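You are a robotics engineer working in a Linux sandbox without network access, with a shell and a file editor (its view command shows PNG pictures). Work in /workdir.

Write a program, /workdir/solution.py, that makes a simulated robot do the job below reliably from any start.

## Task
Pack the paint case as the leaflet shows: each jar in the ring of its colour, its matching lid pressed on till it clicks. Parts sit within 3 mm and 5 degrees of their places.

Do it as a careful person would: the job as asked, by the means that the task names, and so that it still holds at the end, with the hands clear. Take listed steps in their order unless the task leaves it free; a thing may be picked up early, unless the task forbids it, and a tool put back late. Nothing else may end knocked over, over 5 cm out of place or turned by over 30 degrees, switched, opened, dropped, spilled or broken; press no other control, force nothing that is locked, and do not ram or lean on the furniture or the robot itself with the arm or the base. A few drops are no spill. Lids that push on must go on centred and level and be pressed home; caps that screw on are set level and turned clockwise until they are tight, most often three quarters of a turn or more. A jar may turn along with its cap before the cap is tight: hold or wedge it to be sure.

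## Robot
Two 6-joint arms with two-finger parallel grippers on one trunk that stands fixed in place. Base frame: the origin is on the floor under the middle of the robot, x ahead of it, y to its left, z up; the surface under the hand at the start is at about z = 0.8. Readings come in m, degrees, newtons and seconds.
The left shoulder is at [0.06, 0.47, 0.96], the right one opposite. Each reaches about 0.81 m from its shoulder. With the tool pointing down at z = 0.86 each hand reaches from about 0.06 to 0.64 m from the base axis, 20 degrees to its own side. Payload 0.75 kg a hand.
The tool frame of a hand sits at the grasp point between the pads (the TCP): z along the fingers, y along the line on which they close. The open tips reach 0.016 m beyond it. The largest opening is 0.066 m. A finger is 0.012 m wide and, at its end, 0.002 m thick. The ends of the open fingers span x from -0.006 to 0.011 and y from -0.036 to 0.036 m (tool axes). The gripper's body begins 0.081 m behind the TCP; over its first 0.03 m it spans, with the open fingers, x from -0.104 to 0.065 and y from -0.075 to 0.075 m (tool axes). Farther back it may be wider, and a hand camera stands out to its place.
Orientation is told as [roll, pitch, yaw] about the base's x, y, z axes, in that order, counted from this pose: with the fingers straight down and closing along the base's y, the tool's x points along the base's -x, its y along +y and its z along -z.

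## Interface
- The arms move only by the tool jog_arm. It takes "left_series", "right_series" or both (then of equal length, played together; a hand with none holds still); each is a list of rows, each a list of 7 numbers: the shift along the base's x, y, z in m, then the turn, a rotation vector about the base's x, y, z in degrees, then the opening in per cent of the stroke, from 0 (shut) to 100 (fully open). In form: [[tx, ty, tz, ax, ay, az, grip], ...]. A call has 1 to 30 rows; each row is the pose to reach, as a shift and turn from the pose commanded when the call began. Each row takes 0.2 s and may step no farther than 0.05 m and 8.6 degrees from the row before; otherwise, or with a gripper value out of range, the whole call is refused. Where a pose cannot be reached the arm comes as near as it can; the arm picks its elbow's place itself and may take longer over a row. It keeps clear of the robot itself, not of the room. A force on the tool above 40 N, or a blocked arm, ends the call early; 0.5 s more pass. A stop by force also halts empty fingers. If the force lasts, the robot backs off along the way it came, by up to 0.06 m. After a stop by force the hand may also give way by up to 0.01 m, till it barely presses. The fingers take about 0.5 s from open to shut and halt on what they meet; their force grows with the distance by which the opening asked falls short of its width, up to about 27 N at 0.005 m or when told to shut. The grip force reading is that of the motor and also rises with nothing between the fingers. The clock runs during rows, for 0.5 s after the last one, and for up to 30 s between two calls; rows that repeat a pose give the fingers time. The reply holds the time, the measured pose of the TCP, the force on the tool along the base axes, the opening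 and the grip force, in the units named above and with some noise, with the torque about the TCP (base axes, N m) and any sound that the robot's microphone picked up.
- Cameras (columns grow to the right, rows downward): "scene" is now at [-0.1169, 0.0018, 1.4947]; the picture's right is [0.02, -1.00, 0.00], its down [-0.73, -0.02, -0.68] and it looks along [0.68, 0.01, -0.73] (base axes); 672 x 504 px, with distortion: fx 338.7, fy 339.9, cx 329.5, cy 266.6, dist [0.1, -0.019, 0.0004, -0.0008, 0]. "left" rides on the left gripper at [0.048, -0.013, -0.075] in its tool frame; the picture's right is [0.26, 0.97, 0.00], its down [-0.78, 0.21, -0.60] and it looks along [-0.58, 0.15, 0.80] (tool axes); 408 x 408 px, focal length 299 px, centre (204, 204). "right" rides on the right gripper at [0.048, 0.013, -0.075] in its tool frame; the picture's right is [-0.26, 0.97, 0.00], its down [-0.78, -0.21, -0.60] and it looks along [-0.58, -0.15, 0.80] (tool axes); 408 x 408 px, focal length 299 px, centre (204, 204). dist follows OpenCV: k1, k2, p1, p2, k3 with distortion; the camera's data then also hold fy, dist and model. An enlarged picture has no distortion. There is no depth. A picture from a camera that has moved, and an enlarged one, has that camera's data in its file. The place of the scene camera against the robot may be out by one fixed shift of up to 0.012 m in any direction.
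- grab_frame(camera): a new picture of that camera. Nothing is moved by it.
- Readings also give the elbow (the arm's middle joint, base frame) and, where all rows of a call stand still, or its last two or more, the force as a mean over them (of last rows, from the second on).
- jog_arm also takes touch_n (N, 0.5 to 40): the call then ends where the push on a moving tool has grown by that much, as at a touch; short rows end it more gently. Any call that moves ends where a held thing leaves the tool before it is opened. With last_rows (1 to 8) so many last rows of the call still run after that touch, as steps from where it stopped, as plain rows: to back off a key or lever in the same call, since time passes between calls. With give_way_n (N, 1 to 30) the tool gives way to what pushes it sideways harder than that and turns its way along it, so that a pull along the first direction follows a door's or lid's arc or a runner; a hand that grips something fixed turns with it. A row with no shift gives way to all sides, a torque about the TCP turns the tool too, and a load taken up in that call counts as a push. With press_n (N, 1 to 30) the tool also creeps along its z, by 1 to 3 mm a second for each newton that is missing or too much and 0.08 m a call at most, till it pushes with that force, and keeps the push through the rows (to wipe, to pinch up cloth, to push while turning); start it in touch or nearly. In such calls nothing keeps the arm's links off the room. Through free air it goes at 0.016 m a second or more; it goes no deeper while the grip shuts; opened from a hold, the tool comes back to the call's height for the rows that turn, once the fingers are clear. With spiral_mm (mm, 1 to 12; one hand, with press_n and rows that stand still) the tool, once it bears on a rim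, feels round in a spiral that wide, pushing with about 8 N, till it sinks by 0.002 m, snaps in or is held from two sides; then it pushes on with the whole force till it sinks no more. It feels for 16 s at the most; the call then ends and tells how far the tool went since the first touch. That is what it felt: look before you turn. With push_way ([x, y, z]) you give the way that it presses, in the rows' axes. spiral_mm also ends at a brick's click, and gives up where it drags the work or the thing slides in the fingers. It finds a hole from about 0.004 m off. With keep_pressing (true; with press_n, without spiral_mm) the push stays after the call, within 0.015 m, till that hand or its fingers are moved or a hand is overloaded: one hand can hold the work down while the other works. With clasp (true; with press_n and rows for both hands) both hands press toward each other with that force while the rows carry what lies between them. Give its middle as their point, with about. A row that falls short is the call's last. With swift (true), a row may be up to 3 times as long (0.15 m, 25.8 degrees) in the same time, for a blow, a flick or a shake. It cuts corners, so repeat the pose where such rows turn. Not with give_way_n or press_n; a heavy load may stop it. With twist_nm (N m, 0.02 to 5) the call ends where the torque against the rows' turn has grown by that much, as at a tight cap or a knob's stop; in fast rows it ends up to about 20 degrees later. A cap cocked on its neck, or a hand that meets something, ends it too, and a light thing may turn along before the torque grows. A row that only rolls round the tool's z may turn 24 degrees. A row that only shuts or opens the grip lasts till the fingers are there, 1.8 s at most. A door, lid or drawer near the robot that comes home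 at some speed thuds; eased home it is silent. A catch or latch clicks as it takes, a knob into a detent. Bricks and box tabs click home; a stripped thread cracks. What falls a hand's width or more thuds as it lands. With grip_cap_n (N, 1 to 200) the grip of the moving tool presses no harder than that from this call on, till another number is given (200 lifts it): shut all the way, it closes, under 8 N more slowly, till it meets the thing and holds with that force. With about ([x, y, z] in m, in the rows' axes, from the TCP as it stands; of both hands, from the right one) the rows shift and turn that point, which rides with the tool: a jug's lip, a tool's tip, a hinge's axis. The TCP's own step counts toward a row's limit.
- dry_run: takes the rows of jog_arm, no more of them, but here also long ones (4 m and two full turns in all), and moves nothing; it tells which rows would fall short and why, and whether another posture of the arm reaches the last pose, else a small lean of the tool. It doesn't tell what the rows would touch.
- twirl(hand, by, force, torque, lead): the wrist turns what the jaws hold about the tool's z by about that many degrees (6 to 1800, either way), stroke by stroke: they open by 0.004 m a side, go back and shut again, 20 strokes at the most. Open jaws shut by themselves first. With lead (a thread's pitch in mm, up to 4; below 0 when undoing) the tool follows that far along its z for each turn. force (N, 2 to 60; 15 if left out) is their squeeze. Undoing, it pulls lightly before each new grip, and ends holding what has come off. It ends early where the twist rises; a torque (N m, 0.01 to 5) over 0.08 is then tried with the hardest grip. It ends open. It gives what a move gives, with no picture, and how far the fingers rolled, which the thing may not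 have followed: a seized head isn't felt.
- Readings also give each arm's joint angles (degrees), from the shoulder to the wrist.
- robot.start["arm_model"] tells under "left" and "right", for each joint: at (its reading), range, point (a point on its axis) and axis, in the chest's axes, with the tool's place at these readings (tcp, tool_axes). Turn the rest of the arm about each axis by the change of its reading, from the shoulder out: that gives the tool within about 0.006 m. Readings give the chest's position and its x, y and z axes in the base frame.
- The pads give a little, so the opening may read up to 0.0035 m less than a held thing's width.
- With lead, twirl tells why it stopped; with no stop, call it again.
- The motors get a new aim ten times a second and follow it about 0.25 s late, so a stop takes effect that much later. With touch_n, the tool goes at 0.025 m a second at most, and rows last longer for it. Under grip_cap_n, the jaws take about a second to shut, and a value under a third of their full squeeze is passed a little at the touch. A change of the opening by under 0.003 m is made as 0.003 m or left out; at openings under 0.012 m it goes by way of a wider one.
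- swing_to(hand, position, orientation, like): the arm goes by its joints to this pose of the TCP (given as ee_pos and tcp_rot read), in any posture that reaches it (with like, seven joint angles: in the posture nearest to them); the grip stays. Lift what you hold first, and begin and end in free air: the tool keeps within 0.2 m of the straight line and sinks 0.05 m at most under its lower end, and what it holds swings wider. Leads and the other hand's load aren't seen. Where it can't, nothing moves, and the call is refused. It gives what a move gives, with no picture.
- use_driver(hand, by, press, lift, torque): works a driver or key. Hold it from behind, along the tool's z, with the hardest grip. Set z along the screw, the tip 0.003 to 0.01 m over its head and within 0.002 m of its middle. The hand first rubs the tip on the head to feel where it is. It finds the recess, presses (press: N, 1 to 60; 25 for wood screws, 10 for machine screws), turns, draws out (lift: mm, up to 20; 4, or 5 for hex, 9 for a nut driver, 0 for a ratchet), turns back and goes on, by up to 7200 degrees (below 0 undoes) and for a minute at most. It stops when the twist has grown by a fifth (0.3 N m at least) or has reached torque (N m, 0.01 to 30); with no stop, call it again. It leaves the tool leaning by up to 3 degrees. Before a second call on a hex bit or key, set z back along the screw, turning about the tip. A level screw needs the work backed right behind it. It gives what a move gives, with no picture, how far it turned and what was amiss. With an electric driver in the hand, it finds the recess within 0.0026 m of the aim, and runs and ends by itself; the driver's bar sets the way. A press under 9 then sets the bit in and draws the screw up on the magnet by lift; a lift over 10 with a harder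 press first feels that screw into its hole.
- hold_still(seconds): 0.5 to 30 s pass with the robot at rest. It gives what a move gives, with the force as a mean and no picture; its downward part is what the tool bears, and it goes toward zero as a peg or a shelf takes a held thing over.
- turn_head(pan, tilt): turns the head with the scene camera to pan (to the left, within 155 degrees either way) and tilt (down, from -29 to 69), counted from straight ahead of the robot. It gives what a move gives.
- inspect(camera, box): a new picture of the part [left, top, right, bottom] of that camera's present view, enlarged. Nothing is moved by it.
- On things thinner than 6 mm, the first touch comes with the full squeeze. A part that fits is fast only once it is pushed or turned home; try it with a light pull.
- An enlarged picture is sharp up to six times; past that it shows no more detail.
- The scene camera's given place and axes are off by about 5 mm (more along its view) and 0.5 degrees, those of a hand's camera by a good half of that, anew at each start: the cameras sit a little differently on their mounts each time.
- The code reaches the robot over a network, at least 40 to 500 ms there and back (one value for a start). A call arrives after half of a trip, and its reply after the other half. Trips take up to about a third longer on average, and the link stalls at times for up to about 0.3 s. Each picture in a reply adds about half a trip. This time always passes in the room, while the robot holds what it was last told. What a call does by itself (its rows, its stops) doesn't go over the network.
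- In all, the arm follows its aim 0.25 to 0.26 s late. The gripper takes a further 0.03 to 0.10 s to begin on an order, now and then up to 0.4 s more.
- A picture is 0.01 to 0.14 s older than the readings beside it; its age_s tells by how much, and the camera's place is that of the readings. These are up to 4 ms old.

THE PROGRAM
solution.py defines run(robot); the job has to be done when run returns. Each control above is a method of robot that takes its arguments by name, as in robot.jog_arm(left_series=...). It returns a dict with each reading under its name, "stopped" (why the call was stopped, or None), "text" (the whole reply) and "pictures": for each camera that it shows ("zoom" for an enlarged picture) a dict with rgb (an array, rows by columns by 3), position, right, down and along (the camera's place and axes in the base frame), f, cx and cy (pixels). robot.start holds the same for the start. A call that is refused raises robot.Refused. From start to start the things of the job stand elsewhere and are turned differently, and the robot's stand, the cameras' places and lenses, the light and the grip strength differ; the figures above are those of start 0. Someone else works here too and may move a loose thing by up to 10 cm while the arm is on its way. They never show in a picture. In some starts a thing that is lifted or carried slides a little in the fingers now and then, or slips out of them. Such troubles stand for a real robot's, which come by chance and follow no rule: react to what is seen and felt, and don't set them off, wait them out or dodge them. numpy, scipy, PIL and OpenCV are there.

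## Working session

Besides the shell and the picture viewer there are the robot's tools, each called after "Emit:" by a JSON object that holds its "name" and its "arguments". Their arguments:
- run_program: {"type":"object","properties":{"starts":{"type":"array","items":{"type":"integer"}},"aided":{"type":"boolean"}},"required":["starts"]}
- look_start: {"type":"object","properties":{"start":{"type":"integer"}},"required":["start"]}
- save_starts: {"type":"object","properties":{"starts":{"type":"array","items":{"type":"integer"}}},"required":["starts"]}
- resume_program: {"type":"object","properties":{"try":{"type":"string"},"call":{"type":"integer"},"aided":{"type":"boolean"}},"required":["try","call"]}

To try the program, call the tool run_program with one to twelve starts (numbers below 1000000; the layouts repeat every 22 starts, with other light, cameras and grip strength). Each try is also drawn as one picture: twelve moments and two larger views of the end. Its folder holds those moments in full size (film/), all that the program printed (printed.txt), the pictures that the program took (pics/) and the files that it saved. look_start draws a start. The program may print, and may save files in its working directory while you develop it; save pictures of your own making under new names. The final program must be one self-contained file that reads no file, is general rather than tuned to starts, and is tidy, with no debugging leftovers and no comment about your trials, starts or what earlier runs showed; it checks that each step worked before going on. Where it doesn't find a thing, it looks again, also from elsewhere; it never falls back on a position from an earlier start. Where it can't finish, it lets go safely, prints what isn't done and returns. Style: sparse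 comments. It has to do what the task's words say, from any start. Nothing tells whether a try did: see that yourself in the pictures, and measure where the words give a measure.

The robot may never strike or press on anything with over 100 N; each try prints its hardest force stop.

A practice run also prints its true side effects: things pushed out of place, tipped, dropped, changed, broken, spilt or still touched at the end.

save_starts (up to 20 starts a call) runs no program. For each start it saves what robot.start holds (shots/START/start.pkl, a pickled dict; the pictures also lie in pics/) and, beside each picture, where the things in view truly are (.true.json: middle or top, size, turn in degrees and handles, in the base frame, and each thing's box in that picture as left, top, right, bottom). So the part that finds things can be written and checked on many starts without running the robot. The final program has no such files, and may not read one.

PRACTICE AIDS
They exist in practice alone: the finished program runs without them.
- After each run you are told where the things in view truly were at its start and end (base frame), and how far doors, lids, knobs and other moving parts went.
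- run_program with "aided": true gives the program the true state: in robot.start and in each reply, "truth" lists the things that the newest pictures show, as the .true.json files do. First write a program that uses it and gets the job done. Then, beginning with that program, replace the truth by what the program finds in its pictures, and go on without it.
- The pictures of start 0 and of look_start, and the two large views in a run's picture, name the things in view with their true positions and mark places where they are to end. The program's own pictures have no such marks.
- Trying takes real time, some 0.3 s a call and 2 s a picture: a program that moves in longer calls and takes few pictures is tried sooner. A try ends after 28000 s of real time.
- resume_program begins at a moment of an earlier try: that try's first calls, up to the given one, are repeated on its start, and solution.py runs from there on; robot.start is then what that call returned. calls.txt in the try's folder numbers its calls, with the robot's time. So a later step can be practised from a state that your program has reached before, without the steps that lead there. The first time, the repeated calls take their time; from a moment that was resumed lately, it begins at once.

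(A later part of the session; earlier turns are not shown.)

```bash
cd /workdir && ls && wc -l src/* && cat build.sh && cat src/a_geom* src/b_shapes* src/c_models*
```

```text
build.sh
dev
pics
runs
shots
solution.py
src
start0
  123 src/a_geom.py
  166 src/b_shapes.py
  158 src/c_models.py
  241 src/d_vision.py
   86 src/e_belief.py
  163 src/f_arm.py
   91 src/g_find.py
  125 src/h_plan.py
  297 src/i_cell.py
  537 src/j_job.py
 1987 total
#!/bin/bash
# ./build.sh            -> dev/lib.py only;  ./build.sh final -> clean solution.py;  ./build.sh a.py b.py -> solution.py with dev hooks
cd /workdir; cat src/[a-z]_*.py > dev/lib.py
if [ "$1" = final ]; then cp dev/lib.py solution.py; elif [ -n "$1" ]; then (cd dev; cat lib.py hook.py "$@") > solution.py; fi
"""Packs the paint case: two dividers, four tools, six jars and their lids."""
import functools
import itertools

import cv2
import numpy as np
from scipy.spatial import ConvexHull

MM = 1e-3
DEG = np.pi / 180
TABLE = 0.8
BOARD = 8 * MM
UP = np.array([0.0, 0.0, 1.0])


class Trouble(Exception):
    """A step did not work; the hands are in a state from which it can be tried again."""


# ---------------------------------------------------------------- poses

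def unit(v):
    return v / (np.linalg.norm(v, axis=-1, keepdims=True) + 1e-12)


def rot(v):
    return cv2.Rodrigues(np.asarray(v, float))[0]


def rotvec(R):
    v = np.array([R[2, 1] - R[1, 2], R[0, 2] - R[2, 0], R[1, 0] - R[0, 1]]) / 2
    sine, cosine = np.linalg.norm(v), (np.trace(R) - 1) / 2
    if sine < 1e-6:
        return v if cosine > 0 else cv2.Rodrigues(np.ascontiguousarray(R))[0].ravel()
    return v * np.arctan2(sine, cosine) / sine


def rx(a):
    return rot([a, 0, 0])


def ry(a):
    return rot([0, a, 0])


def rz(a):
    return rot([0, 0, a])


def pose(R=None, p=(0, 0, 0)):
    T = np.eye(4)
    if R is not None:
        T[:3, :3] = R
    T[:3, 3] = p
    return T


def inv(T):
    return pose(T[:3, :3].T, -T[:3, :3].T @ T[:3, 3])


def carry(T, X):
    return X @ T[:3, :3].T + T[:3, 3]


def twist(d):
    return pose(rot(d[3:]), d[:3])


def untwist(T):
    return np.r_[T[:3, 3], rotvec(T[:3, :3])]


def adjoint(T):
    A = np.zeros((6, 6))
    A[:3, :3] = A[3:, 3:] = T[:3, :3]
    A[:3, 3:] = np.cross(np.eye(3), T[:3, 3]) @ T[:3, :3]
    return A


def shifted(T, d):
    T = T.copy()
    T[..., :3, 3] += d
    return T


def raised(T, dz):
    return shifted(T, UP * dz)


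def between(A, B, s):
    turn = rotvec(B[:3, :3] @ A[:3, :3].T)
    return pose(rot(turn * s) @ A[:3, :3], A[:3, 3] + (B[:3, 3] - A[:3, 3]) * s)


def gap(A, B):
    return np.linalg.norm(A[:3, 3] - B[:3, 3]), np.linalg.norm(rotvec(A[:3, :3].T @ B[:3, :3]))


def aligning(a, b):
    """The smallest rotation that takes direction a to direction b."""
    axis = np.cross(a, b)
    return rot(unit(axis) * np.arctan2(np.linalg.norm(axis), a @ b))


def tilt(T):
    return np.arccos(np.clip(T[2, 2], -1, 1))


def heading(v):
    return np.arctan2(v[1], v[0])


def wrap(a):
    return (a + np.pi) % (2 * np.pi) - np.pi


def spread(shift, turn):
    return np.diag(np.r_[np.broadcast_to(shift, 3), np.broadcast_to(turn, 3)] ** 2)


def ramp(x, lo, hi):
    return np.clip((x - lo) / (hi - lo), 0, 1)


# ---------------------------------------------------------------- colours and shapes

# hue (middle and half width, degrees), saturation and value ranges
PAINTS = {
    'red': (2, 11, .45, 1.2, .14, 1.2), 'yellow': (44, 8, .58, 1.2, .22, 1.2),
    'lemon': (50, 8, .36, 1.2, .30, 1.2), 'green': (132, 28, .32, 1.2, .10, 1.2), 'blue': (229, 18, .30, 1.2, .12, 1.2),
    'white': (0, 200, -1, .20, .37, 1.2), 'black': (0, 200, -1, .48, -1, .32),
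    'neck': (0, 200, -1, .22, .26, 1.2), 'grey': (0, 200, -1, .24, .16, .80),
    'teal': (145, 45, .14, .62, .12, 1.2), 'pink': (14, 14, .12, .48, .18, 1.2),
    'amber': (22, 7, .65, 1.2, .15, 1.2), 'walnut': (17, 13, .16, .76, .07, .40),
    'birch': (38, 6, .30, .62, .22, 1.2), 'beech': (28, 7, .46, .88, .13, 1.2),
    'china': (0, 200, -1, .34, .22, 1.2), 'pine': (160, 40, .15, .70, .04, .30),
    'wood': (34, 13, .22, .70, .30, 1.2), 'any': (0, 200, -1, 2, -1, 2),
}
PAINT = {name: i for i, name in enumerate(PAINTS)}
PAINT_TABLE = np.array(list(PAINTS.values()), np.float32)
OUTSIDE = -1
GREY = np.array([.57, .56, .52])


def likeness(hsv, paint):
    """How well colours fit a paint, from 0 to 1."""
    hue, width, s0, s1, v0, v1 = np.moveaxis(PAINT_TABLE[paint], -1, 0)
    h, s, v = np.moveaxis(hsv, -1, 0)
    off = np.abs((h - hue + 180) % 360 - 180)
    return (ramp(off, width + 5, width - 1) * ramp(s, s0 - .10, s0 + .02) * ramp(s, s1 + .10, s1 - .02)
            * ramp(v, v0 - .08, v0 + .02) * ramp(v, v1 + .10, v1 - .02))


class Shape:
    """A rigid shape, held as samples of its edges and its skin and as solids that hide things."""

    def __init__(self, pitch=2 * MM, rounding=0.0):
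        self.pitch, self.rounding = pitch, rounding
        self.creases, self.patches, self.cones, self.blocks, self.hulls, self.turned = [], [], [], [], [], []

    def add_edge(self, P, along, n1, n2, d1, d2, paint1, paint2, weight):
        cols = [np.broadcast_to(v, P.shape) for v in (P, along, n1, n2, d1, d2)]
        self.creases.append(np.hstack(cols + [np.tile([PAINT[paint1], PAINT[paint2], weight], (len(P), 1))]))

    def add_skin(self, P, normal, paint, weight=1):
        self.patches.append(np.hstack([P, np.broadcast_to(normal, P.shape),
                                       np.tile([PAINT[paint], weight], (len(P), 1))]))

    def steps(self, length, pitch=None):
        n = max(1, int(round(length / (pitch or self.pitch))))
        return ((np.arange(n) + .5) / n)[:, None]

    def line(self, a, b, n1, n2, paint1, paint2=None, weight=1, convex=True):
        a, b, n1, n2 = (np.array(v, float) for v in (a, b, n1, n2))
        a, b, side = a * MM, b * MM, -1 if convex else 1
        self.add_edge(a + (b - a) * self.steps(np.linalg.norm(b - a)), unit(b - a), n1, n2,
                      side * unit(n2 - n1 * (n1 @ n2)), side * unit(n1 - n2 * (n1 @ n2)),
                      paint1, paint2 or paint1, weight)
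        return self

    def block(self, lo, hi, paint=None, edges=False):
        lo, hi, E = np.array(lo, float), np.array(hi, float), np.eye(3)
        inset = self.rounding / MM
        self.blocks.append(((lo + .4 * inset) * MM, (hi - .4 * inset) * MM))
        for i, side in itertools.product(range(3), (0, 1)) if paint else ():
            j, k = (i + 1) % 3, (i + 2) % 3
            n, base = E[i] * (2 * side - 1), lo + E[i] * (hi - lo) * side
            U, V = np.meshgrid(*(self.steps((hi - lo)[m] * MM, 2.5 * self.pitch) for m in (j, k)))
            self.add_skin((base + (np.outer(U, E[j]) + np.outer(V, E[k])) * (hi - lo)) * MM, n, paint)
            for other in (0, 1) if edges else ():
                n2 = E[j] * (2 * other - 1)
                a = base + E[j] * (hi - lo) * other - (n + n2) * inset
                self.line(a + E[k] * inset, a + E[k] * (hi - lo - inset), n, n2, paint, weight=.3 if inset else 1)
        return self

    def lathe(self, profile, at=(0, 0), solid=True):
        """Profile rows: radius, height, paint and weight of the face that follows, weight of the crease."""
        at = np.r_[at, 0] * MM
        pts = np.array([row[:2] for row in profile], float) * MM
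        ways = unit(np.diff(pts, axis=0))
        for i, (r, z) in enumerate(pts[:-1]):
            paint, trust, crease = profile[i][2:]
            if r > 0 and i > 0:
                a = 2 * np.pi * self.steps(2 * np.pi * r)
                out = np.hstack([np.cos(a), np.sin(a), 0 * a])
                (r1, z1), (r2, z2) = ways[i - 1], ways[i]
                self.add_edge(at + out * r + UP * z, np.cross(UP, out), out * z1 - UP * r1, out * z2 - UP * r2,
                              -out * r1 - UP * z1, out * r2 + UP * z2, profile[i - 1][2], paint, crease)
            length = np.linalg.norm(pts[i + 1] - pts[i])
            rings = pts[i] + (pts[i + 1] - pts[i]) * self.steps(length, 2 * self.pitch)
            for radius, height in rings if paint != 'any' else ():
                a = 2 * np.pi * self.steps(2 * np.pi * radius, 2 * self.pitch)
                out = np.hstack([np.cos(a), np.sin(a), 0 * a])
                self.add_skin(at + out * radius + UP * height, out * ways[i, 1] - UP * ways[i, 0], paint,
                              trust * length / len(rings) / (2 * self.pitch))
            if ways[i, 1] > .15 and solid:
                for radius, height in pts[i] + (pts[i + 1] - pts[i]) * self.steps(length):
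                    self.cones.append([radius, height, ways[i, 1], -ways[i, 0], PAINT[paint], trust])
        if solid:
            rising = np.r_[True, np.diff(np.maximum.accumulate(pts[:, 1])) > 0]
            rising = rising | np.r_[rising[1:], False]
            self.turned = pts[rising][1:] + np.outer(np.arange(rising.sum() - 1), [0, 1e-7])
        return self

    def hull(self, corners):
        self.hulls.append(ConvexHull(np.array(corners) * MM).equations)
        return self

    def done(self):
        self.creases = np.vstack(self.creases)
        self.patches = np.random.default_rng(0).permutation(np.vstack(self.patches + [np.zeros((0, 8))]))
        self.cones = np.array(self.cones).reshape(-1, 6)
        self.cloud = np.vstack([self.creases[:, :3], self.patches[:, :3]])
        self.lo, self.hi = self.cloud.min(0), self.cloud.max(0)
        self.middle, self.radius = (self.lo + self.hi) / 2, np.linalg.norm(self.hi - self.lo) / 2
        self.round = len(self.turned) > 0
        self.paints = np.unique(self.patches[:, 6]).astype(int)
        return self

    def edges(self, eye):
        """Rows of point, tangent, way inward, paint inside, paint outside, weight, step of the normal."""
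        P, along, n1, n2, d1, d2 = np.split(self.creases[:, :18], 6, axis=1)
        p1, p2, weight = self.creases[:, 18:].T
        sight = unit(eye - P)
        c1, c2 = (n1 * sight).sum(1), (n2 * sight).sum(1)
        both = (c1 > 0) & (c2 > 0)
        first = np.where(both, c1 > c2, c1 > 0)[:, None]
        if self.rounding:
            P = P + self.rounding * unit(np.where(both[:, None], n1 + n2, n1 * abs(c2[:, None]) + n2 * abs(c1[:, None])))
        rows = np.column_stack([
            P, along, np.where(first, d1, d2), np.where(first[:, 0], p1, p2),
            np.where(both, np.where(first[:, 0], p2, p1), OUTSIDE), np.where(both, weight, 1),
            np.where(first, n1 - n2, n2 - n1) * both[:, None]])
        rows = rows[((c1 > 0) | (c2 > 0)) & (rows[:, 11] > 0)]
        r, z, nr, nz, paint, trust = self.cones.T
        cosine = (r - nz * (eye[2] - z) / nr) / (np.hypot(eye[0], eye[1]) + 1e-9)
        for side in (1, -1):
            a = heading(eye) + side * np.arccos(np.clip(cosine, -1, 1))
            out = np.c_[np.cos(a), np.sin(a), 0 * a]
            rim = np.column_stack([out * r[:, None] + np.outer(z, UP), np.outer(nr, UP) - out * nz[:, None],
                                   -out * nr[:, None] - np.outer(nz, UP), paint, 0 * a + OUTSIDE, trust, 0 * out])
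            rows = np.vstack([rows, rim[abs(cosine) < .98]])
        return rows

    def hides(self, X, eye, slack):
        """Whether the lines from the points X to the eye pass through the shape, grown by -slack."""
        ray = eye - X
        ray = np.where(abs(ray) < 1e-9, 1e-9, ray)

        def span(lo, hi):
            a, b = (lo + slack - X) / ray, (hi - slack - X) / ray
            return np.maximum(np.minimum(a, b).max(1), 0), np.minimum(np.maximum(a, b).min(1), 1)

        hidden = np.zeros(len(X), bool)
        for lo, hi in self.blocks:
            hidden |= np.less(*span(lo, hi))
        for planes in self.hulls:
            rate = ray @ planes[:, :3].T
            t = -(X @ planes[:, :3].T + planes[:, 3] + slack) / np.where(abs(rate) < 1e-12, 1e-12, rate)
            hidden |= np.where(rate < 0, t, 0).max(1).clip(0) < np.where(rate >= 0, t, 1).min(1)
        if self.round:
            t0, t1 = span(self.lo, self.hi)
            near = np.flatnonzero(t0 < t1)
            t = t0[near, None] + (t1 - t0)[near, None] * np.linspace(0, 1, 24) ** 1.5
            Y = X[near, None] + ray[near, None] * t[..., None]
            limit = np.interp(Y[..., 2], self.turned[:, 1], self.turned[:, 0])
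            hidden[near] |= (np.hypot(Y[..., 0], Y[..., 1]) < limit - slack).any(1)
        return hidden


# The case's frame: x along it toward the compartments, y away from its label; in mm.
RIM, FLOOR, INSERT, GROOVE = 35, 9, 24.5, 3.6
RINGS = {'white': (-120, 32), 'yellow': (-62, 32), 'red': (-4, 32),
         'green': (-120, -32), 'blue': (-62, -32), 'black': (-4, -32)}
BAYS = {'muller': (62, 35), 'bottle': (124, 35), 'cup': (62, -35), 'soap': (124, -35)}
CROSSING = 93


def case_shape():
    s = Shape(2.5 * MM)
    X, Y, Z = np.eye(3)
    for colour, at in RINGS.items():
        s.lathe([(27, INSERT, 'grey', 1, 0), (25, INSERT, colour, 1, 1), (19.2, INSERT, 'any', 0, 0),
                 (18.6, INSERT)], at, solid=False)
    s.block((-160, -75, 0), (160, 75, FLOOR)).block((-152, -67, 0), (26, 67, INSERT))
    s.block((-160, -75, 0), (-152, 75, RIM)).block((26, -67, 0), (30, 67, RIM)).block((156, -75, 0), (160, 75, RIM))
    for v in (-1, 1):
        s.block((-160, min(71 * v, 75 * v), 0), (160, max(71 * v, 75 * v), RIM))
        s.line((-160, 75 * v, RIM), (160, 75 * v, RIM), Z, Y * v, 'beech')
        s.line((160 * v, -75, RIM), (160 * v, 75, RIM), Z, X * v, 'beech')
        s.line((-152, 67 * v, INSERT), (26, 67 * v, INSERT), Z, -Y * v, 'grey', 'beech', .5, convex=False)
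        s.line((-150, 67 * v, RIM), (24, 67 * v, RIM), Z, -Y * v, 'beech')
        s.line((-63 + 89 * v, -65, RIM), (-63 + 89 * v, 65, RIM), Z, -X * v, 'beech')
        for w in (-1, 1):
            s.line((160 * w, 75 * v, 2), (160 * w, 75 * v, RIM), X * w, Y * v, 'beech', weight=.3)
            u0, u1, far = CROSSING + GROOVE * w, CROSSING + 59 * w, 160 if w > 0 else -160
            s.block((min(u0, far), min(67 * v, 71 * v), 0), (max(u0, far), max(67 * v, 71 * v), RIM))
            s.line((u0, 67 * v, RIM), (u1, 67 * v, RIM), Z, -Y * v, 'beech')
            s.line((u0, 67 * v, FLOOR), (u1, 67 * v, FLOOR), Z, -Y * v, 'beech', weight=.5, convex=False)
            s.line((u0, 67 * v, RIM), (u0, 71 * v, RIM), Z, -X * w, 'beech')
            s.line((u0, 67 * v, FLOOR + 2), (u0, 67 * v, RIM), -Y * v, -X * w, 'beech', weight=.5)
            v0, v1, u2 = GROOVE * v, 67 * v, CROSSING + 63 * w
            s.block((min(u1, u2), min(v0, v1), 0), (max(u1, u2), max(v0, v1), RIM))
            s.line((u1, v0, RIM), (u1, v1, RIM), Z, -X * w, 'beech')
            s.line((u1, v0, FLOOR), (u1, v1, FLOOR), Z, -X * w, 'beech', weight=.5, convex=False)
            s.line((u1, v0, RIM), (u2, v0, RIM), Z, -Y * v, 'beech')
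            s.line((u1, v0, FLOOR + 2), (u1, v0, RIM), -X * w, -Y * v, 'beech', weight=.5)
    return s.done()


def divider_shape(length, paint, notch_up):
    s = Shape()
    X, Y, Z = np.eye(3)
    h, notch, face = length / 2, 3.9, 1 if notch_up else -1
    mouth, back = 20 + 20 * face, 20 - 20 * face
    s.block((-notch, -3, min(20, back)), (notch, 3, max(20, back)), paint)
    for u in (-1, 1):
        s.block((min(u * notch, u * h), -3, 0), (max(u * notch, u * h), 3, 40), paint)
        s.line((-h, 3 * u, back), (h, 3 * u, back), -Z * face, Y * u, paint)
        s.line((-notch, 3 * u, 20), (notch, 3 * u, 20), Z * face, Y * u, paint)
        s.line((u * h, -3, back), (u * h, 3, back), -Z * face, X * u, paint)
        s.line((u * h, -3, mouth), (u * h, 3, mouth), Z * face, X * u, paint)
        s.line((u * notch, -3, mouth), (u * notch, 3, mouth), Z * face, -X * u, paint)
        for v in (-1, 1):
            s.line((u * notch, 3 * v, mouth), (u * h, 3 * v, mouth), Z * face, Y * v, paint)
            s.line((u * h, 3 * v, 0), (u * h, 3 * v, 40), X * u, Y * v, paint, weight=.4)
            s.line((u * notch, 3 * v, 20), (u * notch, 3 * v, mouth), -X * u, Y * v, paint, weight=.4)
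    return s.done()


def jar_shape(c):
    return Shape().lathe([(0, 0, c, 1, 0), (17, 0, c, .3, 0), (17.9, 1, c, .4, 0), (17.9, 36, c, 1, 0),
                          (16.1, 37.9, 'neck', 1, 1), (16.1, 45.5, 'neck', 1, 0), (15.6, 46, 'neck', 1, 0),
                          (13.7, 46, c, 1, .3 if c == 'white' else 1), (0, 46)]).done()


def lid_shape(c):
    top = 'lemon' if c == 'yellow' else c
    return Shape().lathe([(0, 0, c, 1, 0), (18.9, 0, c, .6, .5), (18.9, 12.4, c, 1, .4), (18.3, 13, top, 1, 0),
                          (0, 13)]).done()


def muller_shape():
    return Shape().lathe([(r, z, 'teal', 1, 0) for r, z in (
        (0, 0), (22.5, 0), (22.5, 10.2), (11, 25.7), (10.9, 49.5), (14.2, 56.5), (14.2, 64.8), (8.4, 72),
        (0, 72))]).done()


def bottle_shape():
    body = [(0, 0, .5), (20, 0, .3), (21.4, 2, .4), (21.2, 50, 1), (19.9, 54, 1), (15.6, 60, 1), (9, 66, 1)]
    return Shape().lathe([(r, z, 'amber', trust, 0) for r, z, trust in body] + [
        (9, 70, 'black', 1, 0), (10.8, 70, 'black', 1, 1), (10.8, 85.2, 'black', 1, 0), (9.8, 86.2, 'black', 1, 0),
        (0, 86.2)]).done()


def cup_shape():
    return Shape().lathe([(0, 0, 'china', 1, 0), (20.5, 0, 'china', .6, 0), (21.5, 1.5, 'china', .7, 0),
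                          (23, 55, 'white', 1, 1), (20, 55, 'any', 1, 1), (19.9, 50)]).done()


def soap_shape():
    return Shape(rounding=2.5 * MM).block((-21, -21, 0), (21, 21, 58), 'pink', edges=True).done()


def mill_shape():
    return Shape(4 * MM).lathe([(0, 0, 'pine', 1, 0), (64, 0, 'pine', 1, 0), (64, 12, 'pine', 1, 0),
                                (40, 12.1, 'any', 0, 0), (40, 36, 'any', 0, 0), (57.5, 45, 'white', 1, 0),
                                (33, 45.1, 'any', 0, 0), (32, 80, 'any', 0, 0), (28, 80.1, 'any', 0, 0),
                                (28, 112, 'amber', .5, 0), (16, 112.1, 'any', 0, 0), (16, 170, 'any', 0, 0),
                                (0, 170)]).done()


def rack_shape():
    s = Shape(5 * MM)
    for k in range(6):
        s.block((-119, -97 + 34.5 * k, 90), (119, -75.5 + 34.5 * k, 100), 'birch', edges=True)
    for u in (-112, 98):
        s.block((u, -97, 0), (u + 14, 97, 90), 'birch', edges=True)
    return s.done()


# A finger in the tool's frame, y counted from its pad: rows of z, least and most x, least and most y.
FINGER = np.array([(16, -1.2, 8.6, 0, 1.7), (-35, -19.5, 19.5, 4, 23.5)])
KNUCKLE = np.array([(-37, -18, 20, 5, 24), (-45, -20, 26, 6, 28), (-56, -21, 27, 6, 29), (-80, -21, 20, 6, 29)])
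HAND = [((-32, -75, -104), (34, 75, -79)), ((34, -26, -98), (66, 26, -70)), ((-112, -24, -140), (-55, 24, -86)),
        ((-55, -26, -215), (34, 26, -104))]
PINCH, FINGERTIP = np.array([3.7, 0, 11]) * MM, np.array([3.7, 0, 16]) * MM


def corners(rows, side, width):
    return np.array([(x, side * (width / MM / 2 + y), z) for z, *rest in rows for x in rest[:2] for y in rest[2:]])


def finger_shape(width):
    s = Shape()
    for side in (-1, 1):
        s.hull(corners(FINGER, side, width)).hull(corners(KNUCKLE, side, width))
        b, d, a, c, B, D, A, C = corners([FINGER[0], (-35, -19.1, 19.2, 4.8, 22.8)], side, width)
        inward, near, far = np.array([0, -side, 0]), unit(np.cross(A - a, C - a)), unit(np.cross(B - b, D - b))
        near, far, out = near * np.sign(near[0]), -far * np.sign(far[0]), unit(np.cross(C - c, D - c))
        s.line(c, C, near, out * np.sign(out[1]) * side, 'black').line(b, B, far, inward, 'black')
        s.line(a, b, UP, inward, 'black').line(a, c, UP, near, 'black')
    return s.done()


def solid(boxes):
    s = Shape(6 * MM)
    for lo, hi in boxes:
        s.block(lo, hi, 'black', edges=True)
    return s.done()


HAND_SHAPE = solid(HAND)
LINK_SHAPE = solid([((-35, -35, -20), (35, 35, 320))])


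def hand_points(width):
    """Points on the outside of the gripper, the fingertips' first."""
    rows = [FINGER[0] + (FINGER[1] - FINGER[0]) * s for s in (0, .1, .22, .36, .52, .74, 1)] + list(KNUCKLE[1:3])
    rings = [corners([row], side, width) for row in rows for side in (-1, 1)]
    rings += [(ring + ring[[1, 3, 0, 2]]) / 2 for ring in rings[4:]]
    faces = [np.array(list(itertools.product(*(np.linspace(a, b, int((b - a) / 18) + 2) for a, b in zip(lo, hi)))))
             for lo, hi in HAND]
    faces = [f[(f[:, 2] == hi[2]) | ((f[:, 0] == lo[0]) | (f[:, 0] == hi[0])) & (abs(f[:, 1]) == hi[1])]
             for f, (lo, hi) in zip(faces, HAND)]
    return np.vstack(rings + faces) * MM
```

```bash
cd /workdir && cat src/d_vision* src/e_belief*
```

```text
# ---------------------------------------------------------------- pictures

def camera_pose(shot):
    U, _, V = np.linalg.svd(np.array([shot['right'], shot['down'], shot['along']], float).T)
    return pose(U @ V, shot['position'])


def sample(image, uv):
    uv = (uv - .5).astype(np.float32)
    flat = uv.reshape(-1, 1, 2) if uv.ndim == 2 else uv
    out = cv2.remap(image, flat, None, cv2.INTER_LINEAR, borderMode=cv2.BORDER_REPLICATE)
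    return out[:, 0] if uv.ndim == 2 else out


def developed(rgb, gain):
    """Balanced colours from 0 to about 1. Where warm colours are burnt out, the red that was lost is made good."""
    rgb = (rgb / 255).astype(np.float32)
    red, green, blue = np.moveaxis(rgb, -1, 0)
    red += .35 * np.maximum(green - blue, 0) * ramp(red, .94, .99) * ramp(green, .75, .95)
    return rgb * (gain + (gain.max() - gain) * ramp(rgb.min(2, keepdims=True), .85, .98)).astype(np.float32)


def stitch(shots, gain):
    """Joins pictures of one camera at one scale and one exposure; gives the whole, its focal length and centre."""
    f = float(np.median([s['f'] for s in shots]))
    boxes = np.array([(np.r_[0, 0, s['rgb'].shape[1::-1]] - 2 * [s['cx'], s['cy']]) * f / s['f'] for s in shots])
    corner = boxes[:, :2].min(0)
    size = tuple(round(v) for v in boxes[:, 2:].max(0) - corner)
    whole, filled = np.zeros(size[::-1] + (3,), np.float32), np.zeros(size[::-1], bool)
    middles = (boxes[:, :2] + boxes[:, 2:]) / 2 - corner
    for i in np.argsort(np.linalg.norm(middles - np.array(size) / 2, axis=1)):
        s, k = shots[i], f / shots[i]['f']
        M = np.c_[np.eye(2) * k, (.5 - np.array([s['cx'], s['cy']])) * k - corner - .5]
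        tile = cv2.warpAffine(developed(s['rgb'], gain), M, size)
        area = cv2.warpAffine(np.ones(s['rgb'].shape[:2], np.float32), M, size) > .999
        shared = area & filled
        if shared.sum() > 200:
            tile *= whole[shared].mean() / tile[shared].mean()
        whole[area & ~filled] = tile[area & ~filled]
        filled |= area
    return whole, f, -corner


class Picture:
    """An undistorted picture, made of one shot or more; arm is the arm that carries its camera, if any."""

    def __init__(self, shots, gain, arm=None):
        self.shots, self.arm = shots, arm
        rgb, self.f, self.centre = stitch(shots, gain)
        self.rgb = cv2.GaussianBlur(rgb, (0, 0), .8)
        self.size = np.array(self.rgb.shape[1::-1])
        self.hsv = cv2.cvtColor(self.rgb, cv2.COLOR_RGB2HSV)
        light = np.sqrt(self.rgb + .03)
        self.dx = cv2.Sobel(light, cv2.CV_32F, 1, 0, scale=1 / 8)
        self.dy = cv2.Sobel(light, cv2.CV_32F, 0, 1, scale=1 / 8)

    def project(self, X):
        return X[..., :2] / np.maximum(X[..., 2:], 1e-3) * self.f + self.centre

    def ray(self, uv):
        d = (np.asarray(uv) - self.centre) / self.f
        return unit(np.concatenate([d, np.ones(d.shape[:-1] + (1,))], -1))

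    def holds(self, uv, margin=3):
        return ((uv > margin) & (uv < self.size - margin)).all(-1)

    def colour(self, uv):
        ij = np.clip(uv.astype(int), 0, self.size - 1)
        return self.hsv[ij[..., 1], ij[..., 0]]

    def ridges(self):
        """At half size, how much the picture shows an edge across each of eight directions."""
        maps = []
        for a in np.arange(8) * np.pi / 8:
            c, s = float(np.cos(a)), float(np.sin(a))
            g, askew = ((self.dx * c + self.dy * s) ** 2).sum(2), ((self.dy * c - self.dx * s) ** 2).sum(2)
            m = cv2.dilate(g / (g + .018 ** 2) * (askew < .2 * g), np.ones((3, 3), np.uint8))[::2, ::2]
            maps.append(cv2.GaussianBlur(m, (0, 0), 1.2) - cv2.GaussianBlur(m, (0, 0), 8))
        return maps

    def blend(self, uv):
        return cv2.cvtColor(sample(self.rgb, uv), cv2.COLOR_RGB2HSV)


class Sight:
    """A shape as one picture should show it. Poses are in the camera's frame."""

    def __init__(self, pic, shape, up, screens=()):
        self.pic, self.shape, self.up, self.screens = pic, shape, up, screens

    def seen(self, T, P):
        X = carry(T, P)
        ok = (X[:, 2] > .02) & self.pic.holds(self.pic.project(X))
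        ok[ok] = ~self.shape.hides(P[ok], inv(T)[:3, 3], .4 * MM)
        for shape, S, slack in self.screens:
            back = inv(S)
            ok[ok] = ~shape.hides(carry(back, X[ok]), back[:3, 3], slack)
        return ok

    def outline(self, T, most=500):
        """The edge samples in view, their pixels, and their outward normals in the picture."""
        E = self.shape.edges(inv(T)[:3, 3])
        E = E[self.seen(T, E[:, :3])]
        uv = self.pic.project(carry(T, E[:, :3]))
        along, inward = (self.pic.project(carry(T, E[:, :3] + E[:, k:k + 3] * 1e-4)) - uv for k in (3, 6))
        normal = unit(along[:, ::-1] * [1, -1])
        normal *= np.where((normal * inward).sum(1) > 0, -1, 1)[:, None]
        scale = np.linalg.norm(along, axis=1) * self.shape.pitch / 1e-4
        E[:, 11] *= np.minimum(scale / 2.5, 1)
        keep = slice(None) if len(E) <= most else np.linspace(0, len(E) - 1, most).astype(int)
        return E[keep], uv[keep], normal[keep]

    def skin(self, T, most=600):
        S = self.shape.patches
        facing = (S[:, 3:6] * unit(inv(T)[:3, 3] - S[:, :3])).sum(1)
        keep = np.flatnonzero(facing > .15)[:most]
        S, facing = S[keep], facing[keep]
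        ok = self.seen(T, S[:, :3])
        return self.pic.project(carry(T, S[ok, :3])), S[ok, 6].astype(int), S[ok, 7] * facing[ok]

    def jacobian(self, T, P, normal):
        X = carry(T, P)
        row = np.c_[normal, -(normal * X[:, :2]).sum(1) / X[:, 2]] * self.pic.f / X[:, 2:] @ T[:3, :3]
        return np.c_[row, np.cross(P, row)]

    def candidates(self, T, E, uv, normal, reach):
        """The likeliest edges along each normal: their offsets in pixels and their merit."""
        pic = self.pic
        t = np.arange(-np.ceil(reach) - 1, np.ceil(reach) + 1.1, .5)
        across, along = normal[:, None], normal[:, None, ::-1] * [1, -1]
        pts = uv[:, None] + across * t[:, None]
        dx, dy = (sum(sample(g, pts + along * k) for k in (-1.2, 0, 1.2)) / 3 for g in (pic.dx, pic.dy))
        slope = dx * across[..., :1] + dy * across[..., 1:]
        g = np.linalg.norm(slope, axis=2)
        askew = np.linalg.norm(dx * along[..., :1] + dy * along[..., 1:], axis=2)
        inside, outside = E[:, 9:10].astype(int), E[:, 10:11].astype(int)
        within, beyond = pic.blend(pts - across * 1.8), pic.blend(pts + across * 1.8)
        fits = np.maximum(likeness(within, inside), likeness(pic.blend(pts - across * 3.5), inside) * .8)
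        merit = g ** 2 / (g ** 2 + .012 ** 2) * ramp(askew / (g + 1e-6), .9, .35) * (.3 + .7 * fits)
        merit *= np.where(outside == OUTSIDE, 1 - .3 * likeness(beyond, inside), .3 + .7 * likeness(beyond, outside))
        # Of two faces of one paint, the one that looks upward is the brighter.
        step = (E[:, 12:15] @ T[:3, :3].T @ self.up)[:, None]
        merit *= np.where((inside == outside) & (abs(step) > .4) & (slope.sum(2) * step > 0), .15, 1)
        merit *= .5 + .5 * g / (cv2.dilate(g.astype(np.float32), np.ones((1, 13), np.uint8)) + 1e-6)
        a, b, c = g[:, :-2], g[:, 1:-1], g[:, 2:]
        merit = (merit * pic.holds(pts, 2))[:, 1:-1] * ((b > a) & (b >= c))
        where = t[1:-1] + .25 * (a - c) / np.minimum(a - 2 * b + c, -1e-9)
        best = np.argsort(-merit, axis=1)[:, :2 + int(reach / 4)]
        merit = np.take_along_axis(merit, best, 1)
        return np.take_along_axis(where, best, 1) * (merit > 0), merit

    def doubt(self, T, cov):
        """How many pixels the shape may lie from where it is expected."""
        P = np.repeat(self.shape.cloud[::40], 2, 0)
        P = P[self.pic.holds(self.pic.project(carry(T, P)), -60) & (carry(T, P)[:, 2] > .02)]
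        J = self.jacobian(T, P, np.tile(np.eye(2), (len(P) // 2, 1)))
        return np.sqrt(np.percentile(np.einsum('ni,ij,nj->n', J, cov, J), 80)) if len(P) else 0.0

    def hunt(self, T0, cov):
        """A rough twist of T0 that lays the shape on its colours."""
        rng, pic, S = np.random.default_rng(0), self.pic, self.shape.patches
        S = S[(S[:, 3:6] * unit(inv(T0)[:3, 3] - S[:, :3])).sum(1) > .2][:300]
        paints, index = np.unique(S[:, 6].astype(int), return_inverse=True)
        maps = [likeness(pic.hsv[::2, ::2], paint) for paint in paints]
        maps = [m - np.sqrt(m.mean()) * .5 for m in maps]
        root, doubt = np.linalg.cholesky(cov).T, self.doubt(T0, cov)
        steps = rng.standard_normal((3000, 6)) @ root * 1.3
        for scale in (.4, .25, .15, .08, .04, 0):
            blurred = np.array([cv2.GaussianBlur(m, (0, 0), .7 + doubt * scale / 3) for m in maps])
            uv = pic.project(carry(T0, S[:, :3] + steps[:, None, :3] + np.cross(steps[:, None, 3:], S[:, :3])))
            ij = np.clip(uv.astype(int), 0, pic.size - 1) // 2
            score = (blurred[index, ij[..., 1], ij[..., 0]] * pic.holds(uv)) @ S[:, 7] / S[:, 7].sum()
            score -= .001 * ((steps @ np.linalg.inv(root)) ** 2).sum(1)
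            best = steps[np.argsort(-score)[:20]]
            steps = np.repeat(best, 40, 0) + rng.standard_normal((800, 6)) @ root * scale
        return best[0]

    def fit(self, T0, cov, start=None, widest=22):
        """The twist of T0 that best lays the shape on the picture, its information, and the share confirmed."""
        prior = np.linalg.inv(cov)
        d = np.zeros(6) if start is None else start
        for stage in range(4):
            T = T0 @ twist(d)
            E, uv, normal = self.outline(T, 500 if stage else 260)
            if len(E) < 15:
                return d, np.zeros((6, 6)), 0.0
            J, weight = self.jacobian(T, E[:, :3], normal), E[:, 11]
            doubt = np.sqrt(np.percentile(np.einsum('ni,ij,nj->n', J, cov, J), 80))
            reach = np.clip(2.7 * doubt + 1, 3, widest) if stage == 0 else (4, 2.5, 2)[stage - 1]
            where, merit = self.candidates(T, E, uv, normal, reach)
            trust = min(1, 24 / weight.sum())
            steps = np.zeros((1, 6))

            def votes(sigma):
                return merit * np.exp(-.5 * ((where - (steps @ J.T)[..., None]) / sigma) ** 2)

            def worth(sigma):
                return (np.log(votes(sigma).sum(2) + .08) @ weight * trust
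                        - .5 * np.einsum('ki,ij,kj->k', d + steps, prior, d + steps))

            sigmas = (1.2, .8, .6) if stage == 1 else (.7, .5, .5)
            if stage == 0:
                rng = np.random.default_rng(0)
                steps = rng.standard_normal((int(60 + 25 * reach), 6)) @ np.linalg.cholesky(cov).T
                steps *= np.linspace(0, 1.4, len(steps))[:, None] ** .5
                wide = max(1.2, reach / 5)
                steps = steps[np.argsort(-worth(wide))[:14]]
                sigmas = np.geomspace(wide, 1, 7)
            for sigma in sigmas:
                v = votes(sigma)
                v /= v.sum(2, keepdims=True) + .08
                w = weight * trust / sigma ** 2
                info = np.einsum('kn,ni,nj->kij', v.sum(2) * w, J, J, optimize=True)
                steps = np.linalg.solve(info + prior, (((v * where).sum(2) * w) @ J - d @ prior)[..., None])[..., 0]
            best = int(np.argmax(worth(sigmas[-1])))
            d = untwist(twist(d) @ twist(steps[best]))
        blur = np.hypot(.25, .12 * MM * self.pic.f / np.linalg.norm(T[:3, 3]))
        share = np.minimum(votes(.9)[0].sum(1) / .5, 1) @ weight / weight.sum()
        return d, info[0] * (.5 / blur) ** 2 * .6, float(share)

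    def locate(self, T, cov, far=12):
        """Like fit; if the shape may be more than far pixels off, it is also sought by its colours."""
        doubt = self.doubt(T, cov)
        fits = [self.fit(T, cov)] + ([self.fit(T, cov, self.hunt(T, cov))] if doubt > far else [])
        if doubt > 3:
            fits = [self.fit(T, cov, d, widest=4) for d, _, _ in fits]
        return max(fits, key=lambda f: f[2] * self.painted(T @ twist(f[0])) ** .5)

    def spilt(self, T):
        """The share of the outline beyond which the shape's colour goes on."""
        E, uv, normal = self.outline(T)
        outer = (E[:, 10] == OUTSIDE) & (E[:, 9] != PAINT['any'])
        return likeness(self.pic.colour(uv + 6 * normal), E[:, 9].astype(int)) @ outer / (outer.sum() + 1e-9)

    def painted(self, T):
        """The share of the skin in view that has its colour."""
        uv, paint, weight = self.skin(T)
        return float(likeness(self.pic.colour(uv), paint) @ weight / (weight.sum() + 1e-9))


# ---------------------------------------------------------------- what is believed

class Belief:
    """One Kalman filter over the errors of the cameras, the arms and the things, six numbers each."""
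    SIZE = 6 * 32

    def __init__(self):
        self.P = np.zeros((self.SIZE, self.SIZE))
        self.parts = []

    def origin(self):
        return np.eye(4), np.zeros((6, self.SIZE))

    def relate(self, eye, body):
        """The pose of one frame in another, and how its twist depends on the errors."""
        H = adjoint(inv(body[0])) @ (body[1] - eye[1])
        return inv(eye[0]) @ body[0], H, H @ self.P @ H.T + 1e-12 * np.eye(6)

    def learn(self, H, S, d, info, floor):
        blur = np.linalg.inv(np.eye(6) + info @ floor)
        prior = np.linalg.inv(S)
        after = np.linalg.inv(prior + blur @ info)
        K = self.P @ H.T @ prior
        change = K @ after @ blur @ (prior + info) @ d
        self.P -= K @ (S - after) @ K.T
        self.P = (self.P + self.P.T) / 2
        for part in self.parts:
            part.value = part.value @ twist(change[part.span])


class Part:
    """An uncertain pose within a belief. A frame is a pose with its Jacobian."""

    def __init__(self, belief, value, cov):
        self.belief, self.span = belief, slice(6 * len(belief.parts), 6 * len(belief.parts) + 6)
        belief.parts.append(self)
        self.value = None
        self.reset(value, cov)

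    def fade(self, keep, cov):
        P = self.belief.P
        P[self.span] *= keep
        P[:, self.span] *= keep
        P[self.span, self.span] += cov

    def reset(self, value, cov):
        self.value = value
        self.fade(0, cov)

    def loosen(self, shift, turn):
        self.fade(1, spread(shift, turn))

    def after(self, frame):
        T, J = frame[0] @ self.value, frame[1].copy()
        J[:, self.span] += adjoint(T)
        return T, J


class Thing(Part):
    """A loose thing. Its pose is kept relative to its holder: a hand, the case, or nothing."""

    def __init__(self, belief, name, shape, turns=0, grips=()):
        super().__init__(belief, None, np.zeros((6, 6)))
        self.name, self.shape, self.grips, self.turns = name, shape, grips, turns
        self.kind = name.split()[-1] if ' ' in name else 'tool' if grips else name
        self.value, self.holder, self.known = np.eye(4), None, False
        self.checked, self.handled = False, False
        self.last, self.hints, self.refuted = None, [], []

    def frame(self):
        return self.after(self.holder.frame() if self.holder else self.belief.origin())

    @property
    def pose(self):
        return (self.holder.pose if self.holder else np.eye(4)) @ self.value

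    def put(self, T, cov, holder=None):
        self.holder, self.known = holder, True
        self.reset(inv(holder.pose) @ T if holder else T, cov)

    def forget(self, refuted=False):
        self.last, self.hints, self.holder, self.known = self.pose[:2, 3], [], None, False
        if refuted:
            self.refuted.append(self.last)
```

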